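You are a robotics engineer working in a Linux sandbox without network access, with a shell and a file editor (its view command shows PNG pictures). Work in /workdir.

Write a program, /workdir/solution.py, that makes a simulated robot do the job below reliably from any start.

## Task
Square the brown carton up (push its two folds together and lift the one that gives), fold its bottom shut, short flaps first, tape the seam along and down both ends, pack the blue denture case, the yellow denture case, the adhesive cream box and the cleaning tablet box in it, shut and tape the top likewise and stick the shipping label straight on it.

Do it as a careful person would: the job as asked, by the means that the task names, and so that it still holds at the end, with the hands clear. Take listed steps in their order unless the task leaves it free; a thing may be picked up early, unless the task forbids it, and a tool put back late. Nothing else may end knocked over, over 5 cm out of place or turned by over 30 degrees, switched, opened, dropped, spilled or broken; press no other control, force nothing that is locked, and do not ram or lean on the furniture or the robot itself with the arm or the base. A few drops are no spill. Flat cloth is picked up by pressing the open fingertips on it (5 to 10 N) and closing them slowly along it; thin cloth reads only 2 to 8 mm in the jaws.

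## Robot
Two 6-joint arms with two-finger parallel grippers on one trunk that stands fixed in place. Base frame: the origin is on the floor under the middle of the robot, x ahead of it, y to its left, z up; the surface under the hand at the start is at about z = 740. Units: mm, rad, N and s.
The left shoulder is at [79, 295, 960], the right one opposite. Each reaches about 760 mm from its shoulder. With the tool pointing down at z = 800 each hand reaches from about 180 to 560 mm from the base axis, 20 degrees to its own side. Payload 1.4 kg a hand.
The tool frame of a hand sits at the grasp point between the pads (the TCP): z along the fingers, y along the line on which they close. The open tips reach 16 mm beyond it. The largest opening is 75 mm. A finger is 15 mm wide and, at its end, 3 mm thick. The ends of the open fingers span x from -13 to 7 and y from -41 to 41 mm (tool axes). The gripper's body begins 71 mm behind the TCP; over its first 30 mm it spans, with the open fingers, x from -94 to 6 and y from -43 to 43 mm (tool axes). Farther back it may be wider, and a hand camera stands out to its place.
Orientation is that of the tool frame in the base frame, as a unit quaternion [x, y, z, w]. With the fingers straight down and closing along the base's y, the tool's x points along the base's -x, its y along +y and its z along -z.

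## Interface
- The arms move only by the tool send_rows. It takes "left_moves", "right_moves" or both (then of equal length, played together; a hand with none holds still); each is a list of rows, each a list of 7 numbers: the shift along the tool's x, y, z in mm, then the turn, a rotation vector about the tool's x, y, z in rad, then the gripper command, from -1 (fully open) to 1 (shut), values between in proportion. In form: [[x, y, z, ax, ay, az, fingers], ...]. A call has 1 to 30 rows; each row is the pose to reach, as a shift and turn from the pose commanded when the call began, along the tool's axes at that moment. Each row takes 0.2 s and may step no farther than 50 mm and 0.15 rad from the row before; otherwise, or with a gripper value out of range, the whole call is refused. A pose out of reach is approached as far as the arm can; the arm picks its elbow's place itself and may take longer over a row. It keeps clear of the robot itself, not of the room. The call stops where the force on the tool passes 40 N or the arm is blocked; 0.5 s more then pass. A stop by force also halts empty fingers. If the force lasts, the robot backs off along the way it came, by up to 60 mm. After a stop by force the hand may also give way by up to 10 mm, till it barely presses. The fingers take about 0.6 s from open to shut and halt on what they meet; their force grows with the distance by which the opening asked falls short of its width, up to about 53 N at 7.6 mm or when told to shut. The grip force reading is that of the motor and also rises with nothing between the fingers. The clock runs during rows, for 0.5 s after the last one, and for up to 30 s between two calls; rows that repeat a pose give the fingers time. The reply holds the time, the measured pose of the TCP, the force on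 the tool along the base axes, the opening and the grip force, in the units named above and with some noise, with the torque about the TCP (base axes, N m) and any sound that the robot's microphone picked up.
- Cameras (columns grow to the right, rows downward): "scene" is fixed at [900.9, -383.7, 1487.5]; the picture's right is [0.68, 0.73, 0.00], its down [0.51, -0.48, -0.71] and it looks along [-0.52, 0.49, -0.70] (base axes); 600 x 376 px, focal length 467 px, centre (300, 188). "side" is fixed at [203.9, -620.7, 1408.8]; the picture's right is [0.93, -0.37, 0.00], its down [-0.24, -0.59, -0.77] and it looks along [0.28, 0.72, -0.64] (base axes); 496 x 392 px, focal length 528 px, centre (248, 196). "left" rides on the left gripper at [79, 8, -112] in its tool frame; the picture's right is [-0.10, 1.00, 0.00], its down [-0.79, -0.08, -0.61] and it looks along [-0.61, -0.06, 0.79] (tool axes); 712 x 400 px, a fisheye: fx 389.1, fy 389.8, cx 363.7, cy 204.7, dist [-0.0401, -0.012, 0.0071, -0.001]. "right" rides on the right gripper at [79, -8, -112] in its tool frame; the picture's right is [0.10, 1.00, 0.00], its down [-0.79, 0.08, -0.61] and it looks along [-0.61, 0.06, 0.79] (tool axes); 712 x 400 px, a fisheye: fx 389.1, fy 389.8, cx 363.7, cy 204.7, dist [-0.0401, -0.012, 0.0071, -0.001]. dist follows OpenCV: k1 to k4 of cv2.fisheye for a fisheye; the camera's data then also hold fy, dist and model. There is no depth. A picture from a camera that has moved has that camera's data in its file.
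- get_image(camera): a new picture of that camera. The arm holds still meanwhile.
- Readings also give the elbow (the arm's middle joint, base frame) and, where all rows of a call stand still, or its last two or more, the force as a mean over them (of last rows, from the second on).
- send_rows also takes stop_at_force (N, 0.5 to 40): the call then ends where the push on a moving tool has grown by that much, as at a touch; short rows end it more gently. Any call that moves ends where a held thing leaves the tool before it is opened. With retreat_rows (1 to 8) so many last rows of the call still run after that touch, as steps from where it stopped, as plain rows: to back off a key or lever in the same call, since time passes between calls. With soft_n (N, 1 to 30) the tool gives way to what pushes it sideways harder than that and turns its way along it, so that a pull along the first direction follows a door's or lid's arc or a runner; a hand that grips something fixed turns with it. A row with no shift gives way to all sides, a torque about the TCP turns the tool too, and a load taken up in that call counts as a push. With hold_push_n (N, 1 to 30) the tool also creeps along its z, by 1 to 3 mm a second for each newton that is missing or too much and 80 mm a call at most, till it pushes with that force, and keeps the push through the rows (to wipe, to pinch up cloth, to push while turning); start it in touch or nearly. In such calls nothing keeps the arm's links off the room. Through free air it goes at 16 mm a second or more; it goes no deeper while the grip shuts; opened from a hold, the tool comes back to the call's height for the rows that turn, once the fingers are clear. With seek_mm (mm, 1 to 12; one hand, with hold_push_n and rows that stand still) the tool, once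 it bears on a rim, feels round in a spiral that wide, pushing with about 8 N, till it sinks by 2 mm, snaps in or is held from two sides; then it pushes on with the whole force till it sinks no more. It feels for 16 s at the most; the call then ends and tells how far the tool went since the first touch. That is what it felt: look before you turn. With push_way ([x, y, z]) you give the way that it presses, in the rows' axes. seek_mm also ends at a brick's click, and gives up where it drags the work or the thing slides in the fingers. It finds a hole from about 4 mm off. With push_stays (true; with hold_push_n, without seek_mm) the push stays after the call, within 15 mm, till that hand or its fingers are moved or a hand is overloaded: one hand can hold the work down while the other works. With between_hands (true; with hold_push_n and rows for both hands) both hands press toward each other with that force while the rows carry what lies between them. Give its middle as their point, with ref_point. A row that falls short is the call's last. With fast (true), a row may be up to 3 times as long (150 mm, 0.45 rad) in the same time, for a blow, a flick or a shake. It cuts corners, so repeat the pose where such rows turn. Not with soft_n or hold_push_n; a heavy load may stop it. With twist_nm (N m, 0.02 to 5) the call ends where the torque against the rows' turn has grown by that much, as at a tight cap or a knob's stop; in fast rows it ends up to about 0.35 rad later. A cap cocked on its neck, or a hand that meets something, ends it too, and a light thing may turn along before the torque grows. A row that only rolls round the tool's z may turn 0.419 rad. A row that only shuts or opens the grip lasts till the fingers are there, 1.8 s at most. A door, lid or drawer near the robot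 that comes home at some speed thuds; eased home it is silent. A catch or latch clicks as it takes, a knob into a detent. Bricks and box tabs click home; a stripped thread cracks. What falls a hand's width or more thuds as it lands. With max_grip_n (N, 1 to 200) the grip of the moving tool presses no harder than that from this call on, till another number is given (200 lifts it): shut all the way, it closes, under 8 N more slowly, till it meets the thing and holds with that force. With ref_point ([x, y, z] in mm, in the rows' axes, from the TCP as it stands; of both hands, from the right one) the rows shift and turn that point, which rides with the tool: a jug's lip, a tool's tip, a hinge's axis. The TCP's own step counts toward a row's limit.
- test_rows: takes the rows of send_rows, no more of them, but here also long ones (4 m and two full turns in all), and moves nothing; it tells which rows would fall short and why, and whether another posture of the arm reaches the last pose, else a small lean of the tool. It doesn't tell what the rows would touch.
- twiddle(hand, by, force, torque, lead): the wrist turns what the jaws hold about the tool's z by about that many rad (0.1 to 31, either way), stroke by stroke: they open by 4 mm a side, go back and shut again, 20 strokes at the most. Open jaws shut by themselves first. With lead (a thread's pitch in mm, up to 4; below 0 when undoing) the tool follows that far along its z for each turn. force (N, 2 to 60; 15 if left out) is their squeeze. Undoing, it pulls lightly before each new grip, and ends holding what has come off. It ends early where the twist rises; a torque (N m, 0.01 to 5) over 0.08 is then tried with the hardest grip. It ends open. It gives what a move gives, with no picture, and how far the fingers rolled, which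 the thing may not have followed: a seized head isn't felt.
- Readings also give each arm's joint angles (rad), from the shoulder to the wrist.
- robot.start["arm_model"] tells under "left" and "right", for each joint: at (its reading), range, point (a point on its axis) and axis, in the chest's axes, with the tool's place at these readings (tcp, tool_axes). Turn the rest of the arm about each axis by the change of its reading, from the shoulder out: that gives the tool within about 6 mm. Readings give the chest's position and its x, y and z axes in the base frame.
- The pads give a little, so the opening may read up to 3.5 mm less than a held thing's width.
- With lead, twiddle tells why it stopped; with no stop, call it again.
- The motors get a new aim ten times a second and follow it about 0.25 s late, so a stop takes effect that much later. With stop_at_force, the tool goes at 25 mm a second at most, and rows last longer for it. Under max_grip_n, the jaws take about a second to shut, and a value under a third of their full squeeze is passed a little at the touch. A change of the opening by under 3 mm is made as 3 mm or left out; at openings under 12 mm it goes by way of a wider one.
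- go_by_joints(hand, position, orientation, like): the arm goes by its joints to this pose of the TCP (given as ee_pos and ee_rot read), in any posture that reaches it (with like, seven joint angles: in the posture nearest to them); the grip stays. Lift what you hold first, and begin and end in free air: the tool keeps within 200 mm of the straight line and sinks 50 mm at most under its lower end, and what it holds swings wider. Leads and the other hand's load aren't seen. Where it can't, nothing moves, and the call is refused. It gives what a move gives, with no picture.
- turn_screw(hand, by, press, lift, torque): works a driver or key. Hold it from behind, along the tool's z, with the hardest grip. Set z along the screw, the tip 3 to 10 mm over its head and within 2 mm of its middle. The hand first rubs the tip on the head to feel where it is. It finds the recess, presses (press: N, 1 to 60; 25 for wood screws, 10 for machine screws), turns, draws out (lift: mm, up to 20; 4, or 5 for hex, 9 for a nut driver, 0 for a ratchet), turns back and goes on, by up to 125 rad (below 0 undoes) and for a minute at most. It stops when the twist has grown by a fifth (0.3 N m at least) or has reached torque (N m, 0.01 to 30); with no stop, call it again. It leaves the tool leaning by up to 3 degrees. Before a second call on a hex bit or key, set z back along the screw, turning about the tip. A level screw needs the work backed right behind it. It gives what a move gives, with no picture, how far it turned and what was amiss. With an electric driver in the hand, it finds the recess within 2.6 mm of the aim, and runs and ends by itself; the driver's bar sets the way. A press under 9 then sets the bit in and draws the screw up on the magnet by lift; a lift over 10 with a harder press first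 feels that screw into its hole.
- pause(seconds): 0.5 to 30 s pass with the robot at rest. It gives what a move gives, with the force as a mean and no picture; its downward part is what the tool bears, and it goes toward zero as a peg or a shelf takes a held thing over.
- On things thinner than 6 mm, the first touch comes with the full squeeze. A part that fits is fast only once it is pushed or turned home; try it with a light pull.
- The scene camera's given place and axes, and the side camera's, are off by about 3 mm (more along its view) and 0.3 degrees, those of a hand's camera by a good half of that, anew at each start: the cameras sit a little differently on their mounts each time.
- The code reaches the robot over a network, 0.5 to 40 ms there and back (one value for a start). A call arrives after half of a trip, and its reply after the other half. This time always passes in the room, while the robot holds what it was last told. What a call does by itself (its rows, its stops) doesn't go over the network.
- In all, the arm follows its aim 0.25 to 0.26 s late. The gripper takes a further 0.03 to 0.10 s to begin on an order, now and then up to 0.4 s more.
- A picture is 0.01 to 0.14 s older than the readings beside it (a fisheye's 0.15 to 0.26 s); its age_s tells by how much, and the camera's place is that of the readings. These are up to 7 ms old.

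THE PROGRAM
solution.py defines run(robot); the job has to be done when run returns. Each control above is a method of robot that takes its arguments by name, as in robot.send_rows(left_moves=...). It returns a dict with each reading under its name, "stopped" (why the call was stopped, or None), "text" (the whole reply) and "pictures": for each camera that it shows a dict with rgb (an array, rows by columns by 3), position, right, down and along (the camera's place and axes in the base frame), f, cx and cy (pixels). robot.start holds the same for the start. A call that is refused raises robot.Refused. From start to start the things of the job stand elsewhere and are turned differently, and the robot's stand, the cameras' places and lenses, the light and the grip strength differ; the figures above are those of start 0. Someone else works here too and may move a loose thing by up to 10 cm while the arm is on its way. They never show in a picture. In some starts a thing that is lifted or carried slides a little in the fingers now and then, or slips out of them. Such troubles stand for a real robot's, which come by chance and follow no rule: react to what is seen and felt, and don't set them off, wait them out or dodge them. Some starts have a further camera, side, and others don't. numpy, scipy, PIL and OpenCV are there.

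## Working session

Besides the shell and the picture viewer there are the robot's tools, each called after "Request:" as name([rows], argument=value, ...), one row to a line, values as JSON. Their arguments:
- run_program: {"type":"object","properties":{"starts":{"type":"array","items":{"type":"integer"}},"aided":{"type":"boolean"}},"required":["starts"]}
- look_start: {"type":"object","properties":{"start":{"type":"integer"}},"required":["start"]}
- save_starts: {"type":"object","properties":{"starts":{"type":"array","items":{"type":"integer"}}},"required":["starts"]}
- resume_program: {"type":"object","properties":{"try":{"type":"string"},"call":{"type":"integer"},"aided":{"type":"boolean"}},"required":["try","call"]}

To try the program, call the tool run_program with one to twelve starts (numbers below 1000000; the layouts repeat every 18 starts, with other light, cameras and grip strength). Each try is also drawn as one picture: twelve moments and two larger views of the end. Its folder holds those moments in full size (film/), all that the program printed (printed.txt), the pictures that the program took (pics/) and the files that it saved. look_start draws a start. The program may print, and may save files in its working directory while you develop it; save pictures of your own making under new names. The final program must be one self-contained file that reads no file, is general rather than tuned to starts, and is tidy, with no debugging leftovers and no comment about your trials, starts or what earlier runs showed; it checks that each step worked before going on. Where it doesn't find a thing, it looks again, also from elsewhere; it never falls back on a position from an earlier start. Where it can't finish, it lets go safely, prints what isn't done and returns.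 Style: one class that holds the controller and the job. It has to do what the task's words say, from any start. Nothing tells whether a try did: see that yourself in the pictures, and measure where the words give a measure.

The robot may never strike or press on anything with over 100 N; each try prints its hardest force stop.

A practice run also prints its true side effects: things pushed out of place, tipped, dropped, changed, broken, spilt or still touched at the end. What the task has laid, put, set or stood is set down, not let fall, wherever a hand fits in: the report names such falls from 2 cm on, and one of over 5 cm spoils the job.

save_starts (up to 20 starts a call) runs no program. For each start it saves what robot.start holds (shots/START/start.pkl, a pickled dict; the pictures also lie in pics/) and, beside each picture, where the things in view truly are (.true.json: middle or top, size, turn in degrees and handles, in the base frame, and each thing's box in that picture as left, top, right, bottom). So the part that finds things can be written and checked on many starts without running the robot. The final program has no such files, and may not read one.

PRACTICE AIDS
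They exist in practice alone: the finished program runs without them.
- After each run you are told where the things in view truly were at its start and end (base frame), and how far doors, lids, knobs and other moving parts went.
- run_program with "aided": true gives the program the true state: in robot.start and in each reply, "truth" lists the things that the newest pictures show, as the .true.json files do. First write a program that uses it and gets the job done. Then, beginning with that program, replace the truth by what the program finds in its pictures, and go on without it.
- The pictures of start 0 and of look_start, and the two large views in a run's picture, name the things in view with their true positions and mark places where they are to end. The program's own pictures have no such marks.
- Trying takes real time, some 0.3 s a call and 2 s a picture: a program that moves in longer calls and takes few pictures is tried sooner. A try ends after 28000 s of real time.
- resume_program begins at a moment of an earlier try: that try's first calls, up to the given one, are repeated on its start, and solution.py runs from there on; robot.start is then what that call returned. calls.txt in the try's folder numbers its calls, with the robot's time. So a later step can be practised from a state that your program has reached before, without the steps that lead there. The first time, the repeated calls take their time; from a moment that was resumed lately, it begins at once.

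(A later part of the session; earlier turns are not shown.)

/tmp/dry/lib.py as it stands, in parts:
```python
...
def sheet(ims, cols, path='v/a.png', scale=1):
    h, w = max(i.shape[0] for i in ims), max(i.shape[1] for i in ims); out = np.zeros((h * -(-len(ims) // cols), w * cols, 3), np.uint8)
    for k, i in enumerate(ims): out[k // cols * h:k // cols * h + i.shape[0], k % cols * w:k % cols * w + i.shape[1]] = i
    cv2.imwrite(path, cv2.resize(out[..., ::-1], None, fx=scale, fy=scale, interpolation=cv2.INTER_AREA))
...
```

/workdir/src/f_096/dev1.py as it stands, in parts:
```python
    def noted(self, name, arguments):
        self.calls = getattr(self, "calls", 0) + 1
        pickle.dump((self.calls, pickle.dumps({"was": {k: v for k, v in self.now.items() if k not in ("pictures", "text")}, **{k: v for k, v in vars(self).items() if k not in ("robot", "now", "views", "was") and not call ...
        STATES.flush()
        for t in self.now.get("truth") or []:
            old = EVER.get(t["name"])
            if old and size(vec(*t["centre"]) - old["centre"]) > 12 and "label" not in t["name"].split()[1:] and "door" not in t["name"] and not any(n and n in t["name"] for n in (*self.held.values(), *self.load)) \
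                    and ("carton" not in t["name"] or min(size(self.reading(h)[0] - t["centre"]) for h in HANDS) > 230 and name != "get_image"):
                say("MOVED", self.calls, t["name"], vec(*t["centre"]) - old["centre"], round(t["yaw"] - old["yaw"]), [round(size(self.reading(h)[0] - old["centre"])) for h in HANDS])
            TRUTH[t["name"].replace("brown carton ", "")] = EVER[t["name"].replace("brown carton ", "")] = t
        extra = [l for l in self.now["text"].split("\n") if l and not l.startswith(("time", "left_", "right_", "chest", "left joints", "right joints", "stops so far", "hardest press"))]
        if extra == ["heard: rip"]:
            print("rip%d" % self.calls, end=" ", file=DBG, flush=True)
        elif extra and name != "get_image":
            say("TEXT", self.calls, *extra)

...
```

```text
truly, at the start (base frame, mm): blue denture case middle [552.0, 335.0, 758.0], turned -96.0 degrees; brown carton inside top [327.0, 265.0, 813.0], turned -93.0 degrees; yellow denture case middle [540.0, 86.0, 758.0], turned -99.0 degrees; adhesive cream box middle [329.0, -118.0, 752.0], turned 128.0 degrees; cleaning tablet box middle [440.0, -116.0, 757.0], turned -7.0 degrees; shipping label middle [540.0, -62.0, 815.0], turned -80.0 degrees; brown carton left bottom flap middle [290.0, 293.0, 748.0], turned to 0.0 degrees (shut 90.0, open 0.0); brown carton front bottom flap middle [285.0, 268.0, 742.0], turned to 0.0 degrees (shut 90.0, open 0.0); brown carton left wall middle [370.0, 288.0, 748.0], turned to 2.0 degrees (shut 90.0, open 0.0); brown carton back bottom flap middle [277.0, 128.0, 751.0], turned to 0.0 degrees (shut 90.0, open 0.0); brown carton back wall middle [360.0, 123.0, 751.0], turned to 178.0 degrees (shut 90.0, open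 0.0); brown carton left top flap middle [450.0, 283.0, 748.0], turned to 0.0 degrees (shut 90.0, open 0.0); brown carton right bottom flap middle [279.0, 103.0, 744.0], turned to -0.0 degrees (shut 90.0, open 0.0); brown carton front top flap middle [452.0, 258.0, 742.0], turned to 0.0 degrees (shut 90.0, open 0.0); brown carton right wall middle [359.0, 98.0, 744.0], turned to 2.0 degrees (shut 90.0, open 0.0); brown carton back top flap middle [444.0, 118.0, 751.0], turned to 0.0 degrees (shut 90.0, open 0.0)
truly, at the end (base frame, mm): brown carton middle [380.0, 129.0, 790.0], turned 25.0 degrees; shipping label middle [410.0, 66.0, 840.0], turned -65.0 degrees; red tape gun middle [380.0, 510.0, 769.0], turned 9.0 degrees; brown carton front top flap middle [395.0, 97.0, 838.0], turned to 90.3 degrees (shut 90.0, open 0.0); brown carton left top flap middle [355.0, 39.0, 834.0], turned to 90.0 degrees (shut 90.0, open 0.0); door lever middle [9.0, 619.0, 1021.0], turned to -0.0 degrees (shut 0.0, open 40.0); brown carton right top flap middle [467.0, 90.0, 834.0], turned to 90.0 degrees (shut 90.0, open 0.0); brown carton left wall middle [323.0, 24.0, 790.0], turned to 88.7 degrees (shut 90.0, open 0.0); brown carton back top flap middle [428.0, 32.0, 838.0], turned to 90.2 degrees (shut 90.0, open 0.0); brown carton right wall middle [499.0, 105.0, 790.0], turned to 88.7 degrees (shut 90.0, open 0.0); brown carton back wall middle [443.0, 0.0, 790.0], turned to 91.3 degrees (shut 90.0, open 0.0)
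truly, parts that move: brown carton left bottom flap turns from 90 (shut) to 0 (open) degrees: 0 at the start, 0 to 122.4 on the way, 89.7 at the end; brown carton front bottom flap turns from 90 (shut) to 0 (open) degrees: 0 at the start, -40.8 to 90.3 on the way, 89.9 at the end; brown carton left wall turns from 90 (shut) to 0 (open) degrees: 2 at the start, 2 to 135 on the way, 88.7 at the end; brown carton back bottom flap turns from 90 (shut) to 0 (open) degrees: 0 at the start, -40.6 to 90 on the way, 90 at the end; brown carton back wall turns from 90 (shut) to 0 (open) degrees: 178 at the start, 45 to 178 on the way, 91.3 at the end; brown carton left top flap turns from 90 (shut) to 0 (open) degrees: 0 at the start, 0 to 124.9 on the way, 90 at the end; brown carton right bottom flap turns from 90 (shut) to 0 (open) degrees: -0 at the start, -0 to 127.7 on the way, 89.7 at the end; brown carton front top flap turns from 90 (shut) to 0 (open) degrees: 0 at the start, -40.1 to 90.3 on the way, 90.3 at the end

start 154: the program ran to its end; ended at 1440 s after 1028 calls; force stops 0; side effects: none; picture: runs/097_start154/film.png
truly, at the start (base frame, mm): blue denture case middle [578.0, 234.0, 758.0], turned 177.0 degrees; brown carton inside top [367.0, 99.0, 813.0], turned -88.0 degrees; yellow denture case middle [598.0, 108.0, 758.0], turned -109.0 degrees; adhesive cream box middle [437.0, -239.0, 752.0], turned -120.0 degrees; cleaning tablet box middle [575.0, -42.0, 757.0], turned -79.0 degrees; shipping label middle [558.0, -181.0, 815.0], turned -111.0 degrees; brown carton left bottom flap middle [328.0, 123.0, 748.0], turned to 0.0 degrees (shut 90.0, open 0.0); brown carton front bottom flap middle [325.0, 97.0, 742.0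], turned to 0.0 degrees (shut 90.0, open 0.0); brown carton left wall middle [408.0, 126.0, 748.0], turned to 2.0 degrees (shut 90.0, open 0.0); brown carton left top flap middle [488.0, 129.0, 748.0], turned to 0.0 degrees (shut 90.0, open 0.0); brown carton back bottom flap middle [331.0, -42.0, 751.0], turned to 0.0 degrees (shut 90.0, open 0.0); brown carton front top flap middle [493.0, 104.0, 742.0], turned to 0.0 degrees (shut 90.0, open 0.0); brown carton back wall middle [414.0, -39.0, 751.0], turned to 178.0 degrees (shut 90.0, open 0.0); brown carton right bottom flap middle [335.0, -67.0, 744.0], turned to -0.0 degrees (shut 90.0, open 0.0); brown carton right wall middle [415.0, -65.0, 744.0], turned to 2.0 degrees (shut 90.0, open 0.0); brown carton back top flap middle [498.0, -36.0, 751.0], turned to 0.0 degrees (shut 90.0, open 0.0)
truly, at the end (base frame, mm): brown carton middle [378.0, 100.0, 790.0], turned 24.0 degrees; shipping label middle [411.0, 31.0, 840.0], turned -66.0 degrees; brown carton front top flap middle [392.0, 67.0, 838.0], turned to 90.2 degrees (shut 90.0, open 0.0); red tape gun middle [466.0, 367.0, 769.0], turned 15.0 degrees; brown carton left top flap middle [351.0, 10.0, 834.0], turned to 89.9 degrees (shut 90.0, open 0.0); brown carton right top flap middle [463.0, 59.0, 834.0], turned to 89.9 degrees (shut 90.0, open 0.0); brown carton back top flap middle [421.0, 1.0, 838.0], turned to 90.1 degrees (shut 90.0, open 0.0); brown carton left wall middle [318.0, -5.0, 790.0], turned to 90.0 degrees (shut 90.0, open 0.0); brown carton right wall middle [495.0, 73.0, 790.0], turned to 90.0 degrees (shut 90.0, open 0.0); brown carton back wall middle [436.0, -31.0, 790.0], turned to 90.0 degrees (shut 90.0, open 0.0); door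 lever middle [58.0, 484.0, 1021.0], turned to -0.0 degrees (shut 0.0, open 40.0)
truly, parts that move: brown carton left bottom flap turns from 90 (shut) to 0 (open) degrees: 0 at the start, 0 to 124.8 on the way, 89.7 at the end; brown carton front bottom flap turns from 90 (shut) to 0 (open) degrees: 0 at the start, -40.6 to 90.4 on the way, 90 at the end; brown carton left wall turns from 90 (shut) to 0 (open) degrees: 2 at the start, 2 to 135 on the way, 90 at the end; brown carton left top flap turns from 90 (shut) to 0 (open) degrees: 0 at the start, 0 to 120.3 on the way, 89.9 at the end; brown carton back bottom flap turns from 90 (shut) to 0 (open) degrees: 0 at the start, -40.5 to 90 on the way, 90 at the end; brown carton front top flap turns from 90 (shut) to 0 (open) degrees: 0 at the start, -40 to 90.3 on the way, 90.2 at the end; brown carton back wall turns from 90 (shut) to 0 (open) degrees: 178 at the start, 45 to 178 on the way, 90 at the end; brown carton right bottom flap turns from 90 (shut) to 0 (open) degrees: -0 at the start, -0 to 128.8 on the way, 89.7 at the end

start 155: the program ran to its end; ended at 1572 s after 1141 calls; force stops 0; side effects: none; picture: runs/097_start155/film.png
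truly, at the start (base frame, mm): blue denture case middle [625.0, 256.0, 758.0], turned -80.0 degrees; brown carton inside top [406.0, 209.0, 813.0], turned -84.0 degrees; yellow denture case middle [636.0, 142.0, 758.0], turned -87.0 degrees; adhesive cream box middle [417.0, -96.0, 752.0], turned 42.0 degrees; cleaning tablet box middle [620.0, 38.0, 757.0], turned -95.0 degrees; shipping label middle [599.0, -123.0, 815.0], turned -84.0 degrees; brown carton left bottom flap middle [366.0, 230.0, 748.0], turned to 0.0 degrees (shut 90.0, open 0.0); brown carton front bottom flap middle [365.0, 204.0, 742.0], turned to 0.0 degrees (shut 90.0, open 0.0); brown carton left wall middle [446.0, 238.0, 748.0], turned to 2.0 degrees (shut 90.0, open 0.0); brown carton back bottom flap middle [379.0, 65.0, 751.0], turned to 0.0 degrees (shut 90.0, open 0.0); red tape gun middle [470.0, 428.0, 769.0], turned 11.0 degrees; brown carton left top flap middle [525.0, 246.0, 748.0], turned to 0.0 degrees (shut 90.0, open 0.0); brown carton back wall middle [463.0, 74.0, 751.0], turned to 178.0 degrees (shut 90.0, open 0.0); brown carton front top flap middle [532.0, 222.0, 742.0], turned to 0.0 degrees (shut 90.0, open 0.0); brown carton back top flap middle [546.0, 82.0, 751.0], turned to 0.0 degrees (shut 90.0, open 0.0); label feeder middle [624.0, -121.0, 777.0], turned -84.0 degrees
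truly, at the end (base frame, mm): brown carton middle [394.0, 101.0, 790.0], turned 25.0 degrees; shipping label middle [422.0, 35.0, 840.0], turned -65.0 degrees; red tape gun middle [477.0, 429.0, 769.0], turned 11.0 degrees; brown carton front top flap middle [409.0, 68.0, 838.0], turned to 90.2 degrees (shut 90.0, open 0.0); brown carton right top flap middle [480.0, 62.0, 834.0], turned to 89.9 degrees (shut 90.0, open 0.0); brown carton right wall middle [512.0, 77.0, 790.0], turned to 89.8 degrees (shut 90.0, open 0.0); brown carton left top flap middle [369.0, 9.0, 834.0], turned to 89.9 degrees (shut 90.0, open 0.0); brown carton back top flap middle [440.0, 3.0, 838.0], turned to 90.2 degrees (shut 90.0, open 0.0); brown carton left wall middle [337.0, -6.0, 790.0], turned to 89.8 degrees (shut 90.0, open 0.0); brown carton back wall middle [456.0, -29.0, 790.0], turned to 90.2 degrees (shut 90.0, open 0.0); carton leaflet middle [775.0, 247.0, 873.0], turned -84.0 degrees
truly, parts that move: brown carton left bottom flap turns from 90 (shut) to 0 (open) degrees: 0 at the start, 0 to 127.8 on the way, 89.7 at the end; brown carton front bottom flap turns from 90 (shut) to 0 (open) degrees: 0 at the start, -41.1 to 90.4 on the way, 90 at the end; brown carton left wall turns from 90 (shut) to 0 (open) degrees: 2 at the start, 2 to 135 on the way, 89.8 at the end; brown carton back bottom flap turns from 90 (shut) to 0 (open) degrees: 0 at the start, -40.5 to 90 on the way, 90 at the end; brown carton left top flap turns from 90 (shut) to 0 (open) degrees: 0 at the start, 0 to 121.8 on the way, 89.9 at the end; brown carton back wall turns from 90 (shut) to 0 (open) degrees: 178 at the start, 45 to 178 on the way, 90.2 at the end; brown carton front top flap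 turns from 90 (shut) to 0 (open) degrees: 0 at the start, -40.8 to 90.3 on the way, 90.2 at the end; brown carton back top flap turns from 90 (shut) to 0 (open) degrees: 0 at the start, -40.3 to 90.2 on the way, 90.2 at the end

start 158: the program ran to its end; ended at 1475 s after 1056 calls; force stops 1, the hardest at 54 N; side effects: none; picture: runs/097_start158/film.png
truly, at the start (base frame, mm): blue denture case middle [584.0, 205.0, 758.0], turned -77.0 degrees; brown carton inside top [361.0, 161.0, 813.0], turned -85.0 degrees; yellow denture case middle [605.0, 84.0, 758.0], turned -87.0 degrees; adhesive cream box middle [483.0, -221.0, 752.0], turned -49.0 degrees; cleaning tablet box middle [604.0, -17.0, 757.0], turned 80.0 degrees; shipping label middle [601.0, -204.0, 815.0], turned -84.0 degrees; brown carton left bottom flap middle [322.0, 183.0, 748.0], turned to 0.0 degrees (shut 90.0, open 0.0); brown carton front bottom flap middle [320.0, 158.0, 742.0], turned to 0.0 degrees (shut 90.0, open 0.0); brown carton left wall middle [401.0, 190.0, 748.0], turned to 2.0 degrees (shut 90.0, open 0.0); brown carton back bottom flap middle [331.0, 18.0, 751.0], turned to 0.0 degrees (shut 90.0, open 0.0); brown carton back wall middle [415.0, 25.0, 751.0], turned to 178.0 degrees (shut 90.0, open 0.0); brown carton right bottom flap middle [337.0, -6.0, 744.0], turned to -0.0 degrees (shut 90.0, open 0.0); brown carton left top flap middle [481.0, 196.0, 748.0], turned to 0.0 degrees (shut 90.0, open 0.0); brown carton front top flap middle [487.0, 171.0, 742.0], turned to 0.0 degrees (shut 90.0, open 0.0); brown carton right wall middle [417.0, 0.0, 744.0], turned to 2.0 degrees (shut 90.0, open 0.0); brown carton back top flap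 middle [498.0, 32.0, 751.0], turned to 0.0 degrees (shut 90.0, open 0.0)
truly, at the end (base frame, mm): brown carton middle [374.0, 97.0, 790.0], turned 26.0 degrees; shipping label middle [402.0, 34.0, 842.0], turned -64.0 degrees; red tape gun middle [461.0, 374.0, 769.0], turned 8.0 degrees; brown carton front top flap middle [390.0, 64.0, 839.0], turned to 88.5 degrees (shut 90.0, open 0.0); brown carton left top flap middle [351.0, 5.0, 834.0], turned to 89.6 degrees (shut 90.0, open 0.0); brown carton right top flap middle [461.0, 58.0, 834.0], turned to 89.6 degrees (shut 90.0, open 0.0); brown carton back top flap middle [421.0, -1.0, 839.0], turned to 88.5 degrees (shut 90.0, open 0.0); brown carton left wall middle [318.0, -10.0, 790.0], turned to 89.9 degrees (shut 90.0, open 0.0); brown carton right wall middle [493.0, 74.0, 790.0], turned to 89.9 degrees (shut 90.0, open 0.0); brown carton back wall middle [437.0, -33.0, 790.0], turned to 90.1 degrees (shut 90.0, open 0.0); door lever middle [45.0, 483.0, 1021.0], turned to -0.0 degrees (shut 0.0, open 40.0); carton leaflet middle [766.0, 204.0, 873.0], turned -83.0 degrees
truly, parts that move: brown carton left bottom flap turns from 90 (shut) to 0 (open) degrees: 0 at the start, 0 to 125.9 on the way, 89.7 at the end; brown carton front bottom flap turns from 90 (shut) to 0 (open) degrees: 0 at the start, -40.5 to 90.4 on the way, 90 at the end; brown carton left wall turns from 90 (shut) to 0 (open) degrees: 2 at the start, 2 to 135 on the way, 89.9 at the end; brown carton back bottom flap turns from 90 (shut) to 0 (open) degrees: 0 at the start, -40.9 to 90.1 on the way, 90 at the end; brown carton back wall turns from 90 (shut) to 0 (open) degrees: 178 at the start, 45 to 178 on the way, 90.1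 at the end; brown carton right bottom flap turns from 90 (shut) to 0 (open) degrees: -0 at the start, -0 to 123.5 on the way, 89.7 at the end; brown carton left top flap turns from 90 (shut) to 0 (open) degrees: 0 at the start, 0 to 124.6 on the way, 89.6 at the end; brown carton front top flap turns from 90 (shut) to 0 (open) degrees: 0 at the start, -40.5 to 90.3 on the way, 88.5 at the end

start 160: the program ran to its end; ended at 1378 s after 995 calls; force stops 0; side effects: none; picture: runs/097_start160/film.png
truly, at the start (base frame, mm): blue denture case middle [597.0, 159.0, 758.0], turned 160.0 degrees; brown carton inside top [383.0, 145.0, 813.0], turned -97.0 degrees; yellow denture case middle [586.0, 47.0, 758.0], turned -73.0 degrees; adhesive cream box middle [305.0, -203.0, 752.0], turned -29.0 degrees; cleaning tablet box middle [580.0, -84.0, 757.0], turned -94.0 degrees; shipping label middle [499.0, -221.0, 815.0], turned -97.0 degrees; brown carton left bottom flap middle [348.0, 174.0, 748.0], turned to 0.0 degrees (shut 90.0, open 0.0); brown carton front bottom flap middle [342.0, 150.0, 742.0], turned to 0.0 degrees (shut 90.0, open 0.0); brown carton left wall middle [428.0, 165.0, 748.0], turned to 2.0 degrees (shut 90.0, open 0.0); brown carton back bottom flap middle [326.0, 11.0, 751.0], turned to 0.0 degrees (shut 90.0, open 0.0); brown carton right bottom flap middle [327.0, -14.0, 744.0], turned to -0.0 degrees (shut 90.0, open 0.0); brown carton back wall middle [409.0, 1.0, 751.0], turned to 178.0 degrees (shut 90.0, open 0.0); brown carton left top flap middle [507.0, 156.0, 748.0], turned to 0.0 degrees (shut 90.0, open 0.0); brown carton front top flap middle [508.0, 131.0, 742.0], turned to 0.0 degrees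 (shut 90.0, open 0.0); brown carton right wall middle [406.0, -24.0, 744.0], turned to 2.0 degrees (shut 90.0, open 0.0); label feeder middle [525.0, -224.0, 777.0], turned -97.0 degrees
truly, at the end (base frame, mm): brown carton middle [370.0, 105.0, 790.0], turned 25.0 degrees; shipping label middle [401.0, 38.0, 840.0], turned -65.0 degrees; brown carton front top flap middle [385.0, 72.0, 838.0], turned to 90.2 degrees (shut 90.0, open 0.0); brown carton right top flap middle [459.0, 66.0, 834.0], turned to 89.9 degrees (shut 90.0, open 0.0); brown carton right wall middle [491.0, 82.0, 790.0], turned to 88.2 degrees (shut 90.0, open 0.0); brown carton back top flap middle [420.0, 9.0, 838.0], turned to 89.9 degrees (shut 90.0, open 0.0); brown carton left top flap middle [347.0, 15.0, 834.0], turned to 89.9 degrees (shut 90.0, open 0.0); red tape gun middle [489.0, 346.0, 769.0], turned -2.0 degrees; brown carton back wall middle [435.0, -24.0, 790.0], turned to 91.8 degrees (shut 90.0, open 0.0); brown carton left wall middle [315.0, -1.0, 790.0], turned to 88.2 degrees (shut 90.0, open 0.0); door lever middle [112.0, 536.0, 1021.0], turned to -0.0 degrees (shut 0.0, open 40.0); carton leaflet middle [752.0, 102.0, 873.0], turned -97.0 degrees
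truly, parts that move: brown carton left bottom flap turns from 90 (shut) to 0 (open) degrees: 0 at the start, 0 to 121.8 on the way, 89.6 at the end; brown carton front bottom flap turns from 90 (shut) to 0 (open) degrees: 0 at the start, -46.1 to 90.4 on the way, 90 at the end; brown carton left wall turns from 90 (shut) to 0 (open) degrees: 2 at the start, 2 to 135 on the way, 88.2 at the end; brown carton back bottom flap turns from 90 (shut) to 0 (open) degrees: 0 at the start, -40.1 to 89.8 on the way, 89.8 at the end; brown carton right bottom flap turns from 90 (shut) to 0 (open) degrees: -0 at the start, -0 to 127.2 on the way, 89.7 at the end; brown carton back wall turns from 90 (shut) to 0 (open) degrees: 178 at the start, 45 to 178 on the way, 91.8 at the end; brown carton left top flap turns from 90 (shut) to 0 (open) degrees: 0 at the start, 0 to 122.3 on the way, 89.9 at the end; brown carton front top flap turns from 90 (shut) to 0 (open) degrees: 0 at the start, -40.6 to 90.3 on the way, 90.2 at the end

start 161: the program ran to its end; ended at 1433 s after 1042 calls; force stops 0; side effects: none; picture: runs/097_start161/film.png
truly, at the start (base frame, mm): blue denture case middle [625.0, 80.0, 758.0], turned -92.0 degrees; brown carton inside top [392.0, 59.0, 813.0], turned -104.0 degrees; yellow denture case middle [598.0, -28.0, 758.0], turned -99.0 degrees; adhesive cream box middle [460.0, -283.0, 752.0], turned 50.0 degrees; cleaning tablet box middle [593.0, -128.0, 757.0], turned -82.0 degrees; shipping label middle [568.0, -305.0, 815.0], turned -94.0 degrees; brown carton left bottom flap middle [362.0, 93.0, 748.0], turned to 0.0 degrees (shut 90.0, open 0.0); brown carton front bottom flap middle [352.0, 69.0, 742.0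], turned to 0.0 degrees (shut 90.0, open 0.0); brown carton right wall middle [394.0, -111.0, 744.0], turned to 2.0 degrees (shut 90.0, open 0.0); brown carton back wall middle [400.0, -87.0, 751.0], turned to 178.0 degrees (shut 90.0, open 0.0); brown carton left wall middle [439.0, 73.0, 748.0], turned to 2.0 degrees (shut 90.0, open 0.0); brown carton right bottom flap middle [316.0, -92.0, 744.0], turned to -0.0 degrees (shut 90.0, open 0.0); brown carton back bottom flap middle [318.0, -67.0, 751.0], turned to 0.0 degrees (shut 90.0, open 0.0); brown carton back top flap middle [481.0, -107.0, 751.0], turned to 0.0 degrees (shut 90.0, open 0.0); brown carton left top flap middle [517.0, 54.0, 748.0], turned to 0.0 degrees (shut 90.0, open 0.0); brown carton front top flap middle [515.0, 29.0, 742.0], turned to 0.0 degrees (shut 90.0, open 0.0)
truly, at the end (base frame, mm): brown carton middle [382.0, 30.0, 790.0], turned 20.0 degrees; shipping label middle [406.0, -37.0, 840.0], turned -70.0 degrees; brown carton front top flap middle [394.0, -4.0, 838.0], turned to 90.2 degrees (shut 90.0, open 0.0); brown carton right top flap middle [465.0, -17.0, 834.0], turned to 89.8 degrees (shut 90.0, open 0.0); red tape gun middle [472.0, 263.0, 769.0], turned 0.0 degrees; brown carton left top flap middle [350.0, -58.0, 834.0], turned to 89.8 degrees (shut 90.0, open 0.0); brown carton back top flap middle [421.0, -71.0, 838.0], turned to 90.1 degrees (shut 90.0, open 0.0); brown carton right wall middle [498.0, -4.0, 790.0], turned to 89.2 degrees (shut 90.0, open 0.0); brown carton left wall middle [317.0, -71.0, 790.0], turned to 89.2 degrees (shut 90.0, open 0.0); brown carton back wall middle [433.0, -105.0, 790.0], turned to 90.8 degrees (shut 90.0, open 0.0);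 carton leaflet middle [770.0, 32.0, 873.0], turned -95.0 degrees
truly, parts that move: brown carton left bottom flap turns from 90 (shut) to 0 (open) degrees: 0 at the start, 0 to 114.4 on the way, 89.7 at the end; brown carton front bottom flap turns from 90 (shut) to 0 (open) degrees: 0 at the start, -41.8 to 90.3 on the way, 89.9 at the end; brown carton right wall turns from 90 (shut) to 0 (open) degrees: 2 at the start, 2 to 135 on the way, 89.2 at the end; brown carton back wall turns from 90 (shut) to 0 (open) degrees: 178 at the start, 45 to 178 on the way, 90.8 at the end; brown carton left wall turns from 90 (shut) to 0 (open) degrees: 2 at the start, 2 to 135 on the way, 89.2 at the end; brown carton right bottom flap turns from 90 (shut) to 0 (open) degrees: -0 at the start, -0 to 133.6 on the way, 89.7 at the end; brown carton back bottom flap turns from 90 (shut) to 0 (open) degrees: 0 at the start, -39 to 89.9 on the way, 89.9 at the end; brown carton back top flap turns from 90 (shut) to 0 (open) degrees: 0 at the start, -40.4 to 90.1 on the way, 90.1 at the end

start 164: the program ran to its end; ended at 1451 s after 1027 calls; force stops 0; side effects: none; picture: runs/097_start164/film.png
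truly, at the start (base frame, mm): blue denture case middle [592.0, 206.0, 758.0], turned -112.0 degrees; brown carton inside top [325.0, 122.0, 813.0], turned -102.0 degrees; yellow denture case middle [577.0, 57.0, 758.0], turned -8.0 degrees; adhesive cream box middle [374.0, -207.0, 752.0], turned 148.0 degrees; cleaning tablet box middle [511.0, -46.0, 757.0], turned -92.0 degrees; shipping label middle [535.0, -207.0, 815.0], turned -126.0 degrees; brown carton left bottom flap middle [293.0, 154.0, 748.0], turned to 0.0 degrees (shut 90.0, open 0.0); brown carton front bottom flap middle [284.0, 130.0, 742.0], turned to 0.0 degrees (shut 90.0, open 0.0); brown carton left wall middle [371.0, 138.0, 748.0], turned to 2.0 degrees (shut 90.0, open 0.0); brown carton back bottom flap middle [255.0, -7.0, 751.0], turned to 0.0 degrees (shut 90.0, open 0.0); brown carton left top flap middle [449.0, 122.0, 748.0], turned to 0.0 degrees (shut 90.0, open 0.0); brown carton back wall middle [337.0, -24.0, 751.0], turned to 178.0 degrees (shut 90.0, open 0.0); brown carton front top flap middle [448.0, 96.0, 742.0], turned to 0.0 degrees (shut 90.0, open 0.0); brown carton back top flap middle [419.0, -41.0, 751.0], turned to 0.0 degrees (shut 90.0, open 0.0); label feeder middle [556.0, -222.0, 777.0], turned -126.0 degrees; red tape gun middle [461.0, 373.0, 769.0], turned 3.0 degrees
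truly, at the end (base frame, mm): brown carton middle [368.0, 98.0, 790.0], turned 25.0 degrees; shipping label middle [408.0, 33.0, 840.0], turned -65.0 degrees; brown carton front top flap middle [383.0, 65.0, 838.0], turned to 90.2 degrees (shut 90.0, open 0.0); brown carton right top flap middle [454.0, 59.0, 834.0], turned to 89.9 degrees (shut 90.0, open 0.0); brown carton right wall middle [487.0, 74.0, 790.0], turned to 89.7 degrees (shut 90.0, open 0.0); brown carton back top flap middle [415.0, 0.0, 838.0], turned to 89.8 degrees (shut 90.0, open 0.0); brown carton left top flap middle [344.0, 7.0, 834.0], turned to 89.9 degrees (shut 90.0, open 0.0); red tape gun middle [459.0, 373.0, 769.0], turned 2.0 degrees; brown carton left wall middle [312.0, -9.0, 790.0], turned to 89.7 degrees (shut 90.0, open 0.0); brown carton back wall middle [430.0, -32.0, 790.0], turned to 90.3 degrees (shut 90.0, open 0.0); door lever middle [77.0, 525.0, 1021.0], turned to -0.0 degrees (shut 0.0, open 40.0); carton leaflet middle [751.0, 124.0, 873.0], turned -94.0 degrees
truly, parts that move: brown carton left bottom flap turns from 90 (shut) to 0 (open) degrees: 0 at the start, 0 to 123.7 on the way, 89.7 at the end; brown carton front bottom flap turns from 90 (shut) to 0 (open) degrees: 0 at the start, -41 to 90.3 on the way, 89.9 at the end; brown carton left wall turns from 90 (shut) to 0 (open) degrees: 2 at the start, 2 to 135 on the way, 89.7 at the end; brown carton back bottom flap turns from 90 (shut) to 0 (open) degrees: 0 at the start, -40.3 to 90 on the way, 90 at the end; brown carton left top flap turns from 90 (shut) to 0 (open) degrees: 0 at the start, 0 to 120.9 on the way, 89.9 at the end; brown carton back wall turns from 90 (shut) to 0 (open) degrees: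 178 at the start, 45 to 178 on the way, 90.3 at the end; brown carton front top flap turns from 90 (shut) to 0 (open) degrees: 0 at the start, -40.4 to 90.3 on the way, 90.2 at the end; brown carton back top flap turns from 90 (shut) to 0 (open) degrees: 0 at the start, -40.3 to 89.9 on the way, 89.8 at the end

start 165: the program ran to its end; ended at 1788 s after 1270 calls; force stops 1, the hardest at 40 N; side effects: none; picture: runs/097_start165/film.png
truly, at the start (base frame, mm): blue denture case middle [545.0, 272.0, 758.0], turned -75.0 degrees; brown carton inside top [306.0, 206.0, 813.0], turned -76.0 degrees; yellow denture case middle [557.0, 115.0, 758.0], turned -71.0 degrees; adhesive cream box middle [379.0, -65.0, 752.0], turned 47.0 degrees; cleaning tablet box middle [660.0, -66.0, 757.0], turned 113.0 degrees; shipping label middle [522.0, -109.0, 815.0], turned -85.0 degrees; brown carton left wall middle [340.0, 241.0, 748.0], turned to 2.0 degrees (shut 90.0, open 0.0); brown carton left bottom flap middle [263.0, 221.0, 748.0], turned to 0.0 degrees (shut 90.0, open 0.0); brown carton front bottom flap middle [265.0, 196.0, 742.0], turned to 0.0 degrees (shut 90.0, open 0.0); brown carton left top flap middle [418.0, 260.0, 748.0], turned to 0.0 degrees (shut 90.0, open 0.0); brown carton front top flap middle [428.0, 237.0, 742.0], turned to 0.0 degrees (shut 90.0, open 0.0); brown carton back wall middle [381.0, 81.0, 751.0], turned to 178.0 degrees (shut 90.0, open 0.0); brown carton back bottom flap middle [299.0, 60.0, 751.0], turned to 0.0 degrees (shut 90.0, open 0.0); brown carton back top flap middle [462.0, 101.0, 751.0], turned to 0.0 degrees (shut 90.0, open 0.0); brown carton right wall middle [387.0, 56.0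, 744.0], turned to 2.0 degrees (shut 90.0, open 0.0); brown carton right bottom flap middle [309.0, 37.0, 744.0], turned to -0.0 degrees (shut 90.0, open 0.0)
truly, at the end (base frame, mm): brown carton middle [364.0, 105.0, 790.0], turned 28.0 degrees; shipping label middle [400.0, 39.0, 840.0], turned -62.0 degrees; red tape gun middle [417.0, 434.0, 769.0], turned 5.0 degrees; brown carton front top flap middle [381.0, 74.0, 838.0], turned to 90.3 degrees (shut 90.0, open 0.0); brown carton right top flap middle [452.0, 70.0, 834.0], turned to 90.0 degrees (shut 90.0, open 0.0); brown carton right wall middle [484.0, 87.0, 790.0], turned to 89.7 degrees (shut 90.0, open 0.0); brown carton left top flap middle [344.0, 13.0, 834.0], turned to 89.9 degrees (shut 90.0, open 0.0); brown carton back top flap middle [416.0, 10.0, 838.0], turned to 90.3 degrees (shut 90.0, open 0.0); brown carton left wall middle [313.0, -4.0, 790.0], turned to 89.7 degrees (shut 90.0, open 0.0); brown carton back wall middle [432.0, -22.0, 790.0], turned to 90.3 degrees (shut 90.0, open 0.0); door lever middle [-7.0, 556.0, 1021.0], turned to -0.0 degrees (shut 0.0, open 40.0); carton leaflet middle [715.0, 262.0, 873.0], turned -83.0 degrees
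truly, parts that move: brown carton left wall turns from 90 (shut) to 0 (open) degrees: 2 at the start, 2 to 135 on the way, 89.7 at the end; brown carton left bottom flap turns from 90 (shut) to 0 (open) degrees: 0 at the start, 0 to 121.4 on the way, 89.7 at the end; brown carton front bottom flap turns from 90 (shut) to 0 (open) degrees: 0 at the start, -41.4 to 90.3 on the way, 90 at the end; brown carton left top flap turns from 90 (shut) to 0 (open) degrees: 0 at the start, 0 to 118.2 on the way, 89.9 at the end; brown carton front top flap turns from 90 (shut) to 0 (open) degrees: 0 at the start, -40.3 to 90.3 on the way, 90.3 at the end; brown carton back wall turns from 90 (shut) to 0 (open) degrees: 178 at the start, 45 to 178 on the way, 90.3 at the end; brown carton back bottom flap turns from 90 (shut) to 0 (open) degrees: 0 at the start, -40.3 to 90.2 on the way, 90 at the end; brown carton back top flap turns from 90 (shut) to 0 (open) degrees: 0 at the start, -40.4 to 90.3 on the way, 90.3 at the end

start 175: the program ran to its end; ended at 1608 s after 1188 calls; force stops 0; side effects: none; picture: runs/097_start175/film.png
truly, at the start (base frame, mm): blue denture case middle [607.0, 268.0, 758.0], turned -48.0 degrees; brown carton inside top [363.0, 169.0, 813.0], turned -82.0 degrees; yellow denture case middle [635.0, 147.0, 758.0], turned -91.0 degrees; adhesive cream box middle [548.0, -145.0, 752.0], turned 93.0 degrees; cleaning tablet box middle [643.0, 51.0, 757.0], turned 2.0 degrees; shipping label middle [632.0, -140.0, 815.0], turned -106.0 degrees; brown carton left bottom flap middle [322.0, 189.0, 748.0], turned to 0.0 degrees (shut 90.0, open 0.0); brown carton front bottom flap middle [322.0, 164.0, 742.0],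 turned to 0.0 degrees (shut 90.0, open 0.0); brown carton left wall middle [401.0, 200.0, 748.0], turned to 2.0 degrees (shut 90.0, open 0.0); brown carton back bottom flap middle [340.0, 25.0, 751.0], turned to 0.0 degrees (shut 90.0, open 0.0); brown carton right bottom flap middle [348.0, 1.0, 744.0], turned to -0.0 degrees (shut 90.0, open 0.0); brown carton back wall middle [424.0, 36.0, 751.0], turned to 178.0 degrees (shut 90.0, open 0.0); brown carton left top flap middle [480.0, 211.0, 748.0], turned to 0.0 degrees (shut 90.0, open 0.0); brown carton front top flap middle [488.0, 186.0, 742.0], turned to 0.0 degrees (shut 90.0, open 0.0); brown carton right wall middle [427.0, 11.0, 744.0], turned to 2.0 degrees (shut 90.0, open 0.0); brown carton back top flap middle [507.0, 48.0, 751.0], turned to 0.0 degrees (shut 90.0, open 0.0)
truly, at the end (base frame, mm): brown carton middle [394.0, 104.0, 790.0], turned 26.0 degrees; shipping label middle [427.0, 38.0, 840.0], turned -64.0 degrees; red tape gun middle [504.0, 454.0, 769.0], turned 8.0 degrees; brown carton front top flap middle [410.0, 72.0, 838.0], turned to 90.3 degrees (shut 90.0, open 0.0); brown carton right top flap middle [481.0, 67.0, 834.0], turned to 90.0 degrees (shut 90.0, open 0.0); brown carton right wall middle [513.0, 82.0, 790.0], turned to 89.8 degrees (shut 90.0, open 0.0); brown carton left top flap middle [371.0, 13.0, 834.0], turned to 90.0 degrees (shut 90.0, open 0.0); brown carton back top flap middle [442.0, 7.0, 838.0], turned to 90.3 degrees (shut 90.0, open 0.0); brown carton left wall middle [339.0, -3.0, 790.0], turned to 89.8 degrees (shut 90.0, open 0.0); brown carton back wall middle [458.0, -25.0, 790.0], turned to 90.2 degrees (shut 90.0, open 0.0); door lever middle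 [92.0, 557.0, 1021.0], turned to -0.0 degrees (shut 0.0, open 40.0); carton leaflet middle [802.0, 237.0, 873.0], turned -88.0 degrees
truly, parts that move: brown carton left bottom flap turns from 90 (shut) to 0 (open) degrees: 0 at the start, 0 to 124.5 on the way, 89.6 at the end; brown carton front bottom flap turns from 90 (shut) to 0 (open) degrees: 0 at the start, -40.6 to 90.4 on the way, 90 at the end; brown carton left wall turns from 90 (shut) to 0 (open) degrees: 2 at the start, 2 to 135 on the way, 89.8 at the end; brown carton back bottom flap turns from 90 (shut) to 0 (open) degrees: 0 at the start, -40.6 to 90 on the way, 90 at the end; brown carton right bottom flap turns from 90 (shut) to 0 (open) degrees: -0 at the start, -0 to 123 on the way, 89.7 at the end; brown carton back wall turns from 90 (shut) to 0 (open) degrees: 178 at the start, 45 to 178 on the way, 90.2 at the end; brown carton left top flap turns from 90 (shut) to 0 (open) degrees: 0 at the start, 0 to 127.7 on the way, 90 at the end; brown carton front top flap turns from 90 (shut) to 0 (open) degrees: 0 at the start, -40 to 90.3 on the way, 90.3 at the end
```

```bash
cd /workdir; cp -r f src/f_097; cat dg.py; python3 dg.py 097 | sed 's/{MOVED [0-9]* brown carton[^}]*}//g' | cut -c1-700; cat runs/097_start*/printed.txt | head
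```

```text
import sys,glob,re
short={"the carton doesn't come square":'Sq',"the carton doesn't stand on its end":'Up',"the long flaps don't stay folded":'|L',"the short flaps don't stay folded":'sh',"the carton doesn't get to its place":'mv',"the long flaps don't stay out":'sp',"long flaps":'lo',"hold":'ho',"take gun":'g',"tape":'t',"the carton doesn't turn over":'Tu',"blue denture case":'B',"yellow denture case":'Y',"cleaning tablet box":'T',"adhesive cream box":'C',"label":'La',"return gun":'rg','END':'END'}
for d in sorted(glob.glob('runs/%s_start*'%sys.argv[1]), key=lambda d:int(d.split('start')[1])):
    s=int(d.split('start')[1])
    if sys.argv[2:] and str(s) not in sys.argv[2:]: continue
    out=[]
    try: L=open(d+'/dbg.txt').read().split('\n')
    except OSError: print(s,'no dbg'); continue
    for l in L:
        l=re.sub(r'rip\d+ ','',l); w=l.split()
        if not w: continue
        if w[0]=='STAGE':
            t=' '.join(w[3:]); out.append((short[t]+w[1]) if t in short else 'G'+w[1] if t.startswith('gun rest') else '\n   !!%s %s\n  '%(w[1],t))
        elif w[0]=='TAPED': out.append('<'+'/'.join(str(p.count('r'))+'S'*p.count('S') for p in l[6:].split('/'))+'>')
        elif w[0] in('MOVED','BLOCKED','MISSED','CRASH'):
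            if w[0]=='MOVED' and 'carton' in l and out and 'carton' in out[-1] and 'MOVED' in out[-1]: continue
            out.append('{'+re.sub(r' +',' ',l)[:70]+'}')
        elif w[0]=='TEXT':
            t=re.sub(r'heard: (rip|snap)[a-z, ]*','',' '.join(w[2:])).strip()
            if t: out.append('{%s %s}'%(w[1],t[:70]))
    print('== %d (L%d):'%(s,s%18),*out)
== 149 (L5): {1 head pan, tilt: [0.096, 1.044]} {2 head pan, tilt: [0.096, 1.044]} {3 head pan, tilt: [0.096, 1.044]} {5 head pan, tilt: [0.096, 1.044]} {6 head pan, tilt: [0.096, 1.044]} {8 head pan, tilt: [0.096, 1.044]} {9 head pan, tilt: [0.096, 1.044]} {11 head pan, tilt: [0.096, 1.044]} {12 head pan, tilt: [0.096, 1.044]} {14 head pan, tilt: [0.096, 1.044]} {15 head pan, tilt: [0.096, 1.044]} {17 head pan, tilt: [0.096, 1.044]} {18 head pan, tilt: [0.096, 1.044]} {20 head pan, tilt: [0.096, 1.044]} {21 head pan, tilt: [0.096, 1.044]} {23 head pan, tilt: [0.096, 1.044]} {24 head pan, tilt: [0.096, 1.044]} {26 head pan, tilt: [0.096, 1.044]} {27 head pan, tilt: [0.096, 1.044]} {29 head p
== 150 (L6): Sq91 G144 Up166 |L188 sh188 mv188 sp207 lo250 ho308 g331 t344 <2/2/8/2/0S> Tu442 Tu471 sp498 T513 B543 Y574 mv574 C621 |L651 sh651 mv651 lo695 ho751 g773 t787 <2/2/8/2/0S> La886 rg985 END1014
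== 154 (L10): Sq91 G143 Up165 |L188 sh188 mv188 sp206 lo250 ho306 g328 t342 <2/2/8/2/0S> Tu439 Tu467  sp494 B509 T540 mv540 Y587 Y621 C652 |L681 sh681 lo708 ho764 g786 t800 <2/2/8/2/2SS> La898 rg999 END1028
== 155 (L11): Sq91 G143 Up165 |L187 sh187 mv187 sp205 lo249 ho304 g326 t340 <2/3/8/2/1S> Tu438 Tu467 sp494 Y509 mv509 Y558 B590 B624 T655 mv655 T712 C751 |L780 sh780 mv780 lo824 ho879 g901 t914 <2/3/8/1/1SS> La1012 rg1112 END1141
== 158 (L14): Sq92 G145 Up167 |L190 sh190 mv190 sp208 lo252 ho307 g329 t342 <2/2/8/1/1S> Tu440 Tu468 sp496 B511 Y542 T580 mv580 T630 C660 {MOVED 661 adhesive cream box [-46. -31. 0.] -2 [499, 72]} {MOVED 662 adhesive cream box [-20. -13. 0.] 1 [508, 90]} |L692 sh692 mv692 lo736 ho791 g813 {823 stopped in row 1 (left hand): the force on the tool passed its limit a} {824 stopped (left hand): the held thing left the tool; the commanded pose } t829 <2/2/8/2/2SS> La927 rg1027 END1056
== 160 (L16): Sq91 G146 Up168 |L190 sh190 mv190 sp208 lo250 ho308 g330 t344 <2/3/8/2/0S> Tu443 Tu471  sp498 B513 Y543 T574 C604 |L632 sh632 mv632 lo677 ho733 g755 t768 <3/2/8/2/2SSS> La866 rg966 END995
== 161 (L17): Sq91 G143 Up165 |L187 sh187 mv187 sp205 lo249 ho304 g326 t339 <2/3/8/1/1S> Tu436 Tu464  sp491 T506 Y537 B568 mv568 B618 C650 |L679 sh679 mv679 lo724 ho779 g801 t814 <3/2/8/1/1S> La912 rg1013 END1042
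== 164 (L2): Sq92 G140 Up162 |L184 sh184 mv184 sp202 lo245 ho301 g323 t336 <2/2/8/2/1S> Tu436 Tu465 sp492 B507 T537 mv537 Y584 mv584 C634 |L663 sh663 mv663 lo708 ho763 g785 t799 <2/3/8/2/1S> La896 rg998 END1027
== 165 (L3): Sq91 Sq124 G177 Up199 |L222 sh222 mv222 sp242 lo285 {332 stopped in row 5 (right hand): the held thing left the tool; the comma} |L343 lo343 ho377 g399 t413 <2/2/8/2/0S> Tu511 Tu539 sp566 B581 Y612 T643 mv643 {670 the left upper arm leant on something, up to 5 N} {MISSED 74.5} {671 the left upper arm leant on something, up to 5 N} T686 mv686 {711 the left upper arm leant on something, up to 11 N} {712 the left upper arm leant on something, up to 12 N} {713 the left upper arm leant on something, up to 14 N} {714 the left upper arm leant on something, up to 15 N} {MISSED 75.1} {715 the left upper arm leant on something, up to 15 N} {716 the left upper arm leant on something, up to
== 175 (L13): Sq91 G142 Up164 |L187 sh187 mv187 sp205 lo250 ho305 g327 t340 <2/3/7/2/1S> Tu438 Tu466 sp493 B508 Y538 mv538 Y588 T619 mv619 T669 mv669 C717 mv717 C767 |L798 sh798 mv798 lo843 ho898 g920 t933 <1/3/2/2/8/2/1SS> La1060 rg1159 END1188
== 192 (L12): Sq91 G147 Up169 |L192 sh192 mv192 sp213 lo257 ho313 g335 t349 {380 right hand out of reach, approached as far as the arm can: row 4 (row } {BLOCKED 388 30.5} {BLOCKED 389 44.1} 
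   !!389 TROUBLE the tape gun doesn't go along the seam
   ho414 g437 t451 <2/3/7/2/1S> Tu551 Tu582 sp610 T625 B656 Y686 C731 |L760 sh760 mv760 lo806 {MOVED 853 label feeder [ 8. -14. 0.] 7 [245, 263]} |L862 lo862 ho894 {BLOCKED 905 25.7} g915 t929 <2/3/8/2/0S> La1027 rg1132 END1161
== 210 (L12): Sq93 {115 left hand out of reach, approached as far as the arm can: row 2 (row 2} Sq128 {150 left hand out of reach, approached as far as the arm can: row 2 (row 2} Sq163 {185 left hand out of reach, approached as far as the arm can: row 1 (row 1} Sq200 G251 Up273 |L296 sh296 mv296 sp314 lo357 ho412 g435 t449 <1/3S/2/4/8/2/1S> Tu578 Tu608 sp636 T651 B680 Y712 C750 |L779 sh779 mv779 lo823 {MOVED 866 label feeder [ 9. -16. 0.] 9 [253, 263]} |L878 lo878 ho910 {BLOCKED 921 26.1} g931 t945 <1/3/2/3/7/2/1S> La1073 rg1176 END1205
```

```bash
cd /workdir && sed -i "s/t=re.sub(r'heard: (rip|snap)\[a-z, \]\*',''/t=re.sub(r'heard: (rip|snap)[a-z, ]*|head pan, tilt: \\\\[.*?\\\\]',''/" dg.py; sed -i 's/"stops so far", "hardest press"/"stops so far", "hardest press", "head pan"/' f/dev1.py; python3 dg.py 097 149 165 | cut -c1-1500; ls runs/097_start149/pics | sed 's/.*_//' | sort | uniq -c; cat runs/097_start149/pics/000_scene.json; echo; cat runs/097_start150/pics/000_scene.json; grep -l "head pan" runs/*/dbg.txt; python3 - <<'E'
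import cv2,glob,numpy as np
from lib import sheet
sheet([cv2.imread(f) for f in sorted(glob.glob('runs/097_start149/pics/000_*.png'))],2)
E
```

```text
== 149 (L5): Sq90 G145 Up167 |L190 sh190 mv190 sp208 lo252 ho307 g329 t342 <1/2/2/3/8/2/1S> Tu469 Tu497 sp525 B540 T570 mv570 Y617 mv617 C664 |L695 sh695 mv695 lo741 ho796 g818 t831 <1/2S/2/4/8/2/3SSS> La959 rg1059 END1088
== 165 (L3): Sq91 Sq124 G177 Up199 |L222 sh222 mv222 sp242 lo285 {332 stopped in row 5 (right hand): the held thing left the tool; the comma} |L343 lo343 ho377 g399 t413 <2/2/8/2/0S> Tu511 Tu539 sp566 B581 Y612 T643 mv643 {670 the left upper arm leant on something, up to 5 N} {MISSED 74.5} {671 the left upper arm leant on something, up to 5 N} T686 mv686 {711 the left upper arm leant on something, up to 11 N} {712 the left upper arm leant on something, up to 12 N} {713 the left upper arm leant on something, up to 14 N} {714 the left upper arm leant on something, up to 15 N} {MISSED 75.1} {715 the left upper arm leant on something, up to 15 N} {716 the left upper arm leant on something, up to 15 N} T730 {738 the left upper arm leant on something, up to 15 N} {739 the left upper arm leant on something, up to 15 N} {740 the left upper arm leant on something, up to 16 N} {741 the left upper arm leant on something, up to 19 N} {MISSED 0.0} {742 the left upper arm leant on something, up to 14 N} {743 the left upper arm leant on something, up to 14 N stopped in row 3 (le} {744 the left upper arm leant on something, up to 7 N} T759 {767 the left upper arm leant on something, up to 14 N} {768 the left upper arm leant on something, up to 15 N} {769 the left upper arm leant on something, up to 16 N} {770 the left upper arm leant on something, up to 17 N} {MISSED 74.8} {771 the left upper arm leant on something, up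 to 17 N} {772 the left upper arm leant on something, up to 17 N} T786 T82
     53 left.json
     53 left.png
     56 right.json
     56 right.png
     34 scene.json
     34 scene.png
     39 side.json
     39 side.png
{"position": [20.6, 6.4, 1489.8], "right": [0.0949, -0.9955, 0.0], "down": [-0.8601, -0.082, -0.5034], "along": [0.5012, 0.0478, -0.864], "f": 249.1, "cx": 300.0, "cy": 188.0, "age_s": 0.039}
{"position": [1014.4, 499.2, 1436.3], "right": [-0.4947, 0.8691, 0.0], "down": [0.5645, 0.3214, -0.7603], "along": [-0.6607, -0.3761, -0.6496], "f": 419.4, "cx": 300.0, "cy": 188.0, "age_s": 0.042}runs/097_start149/dbg.txt
```

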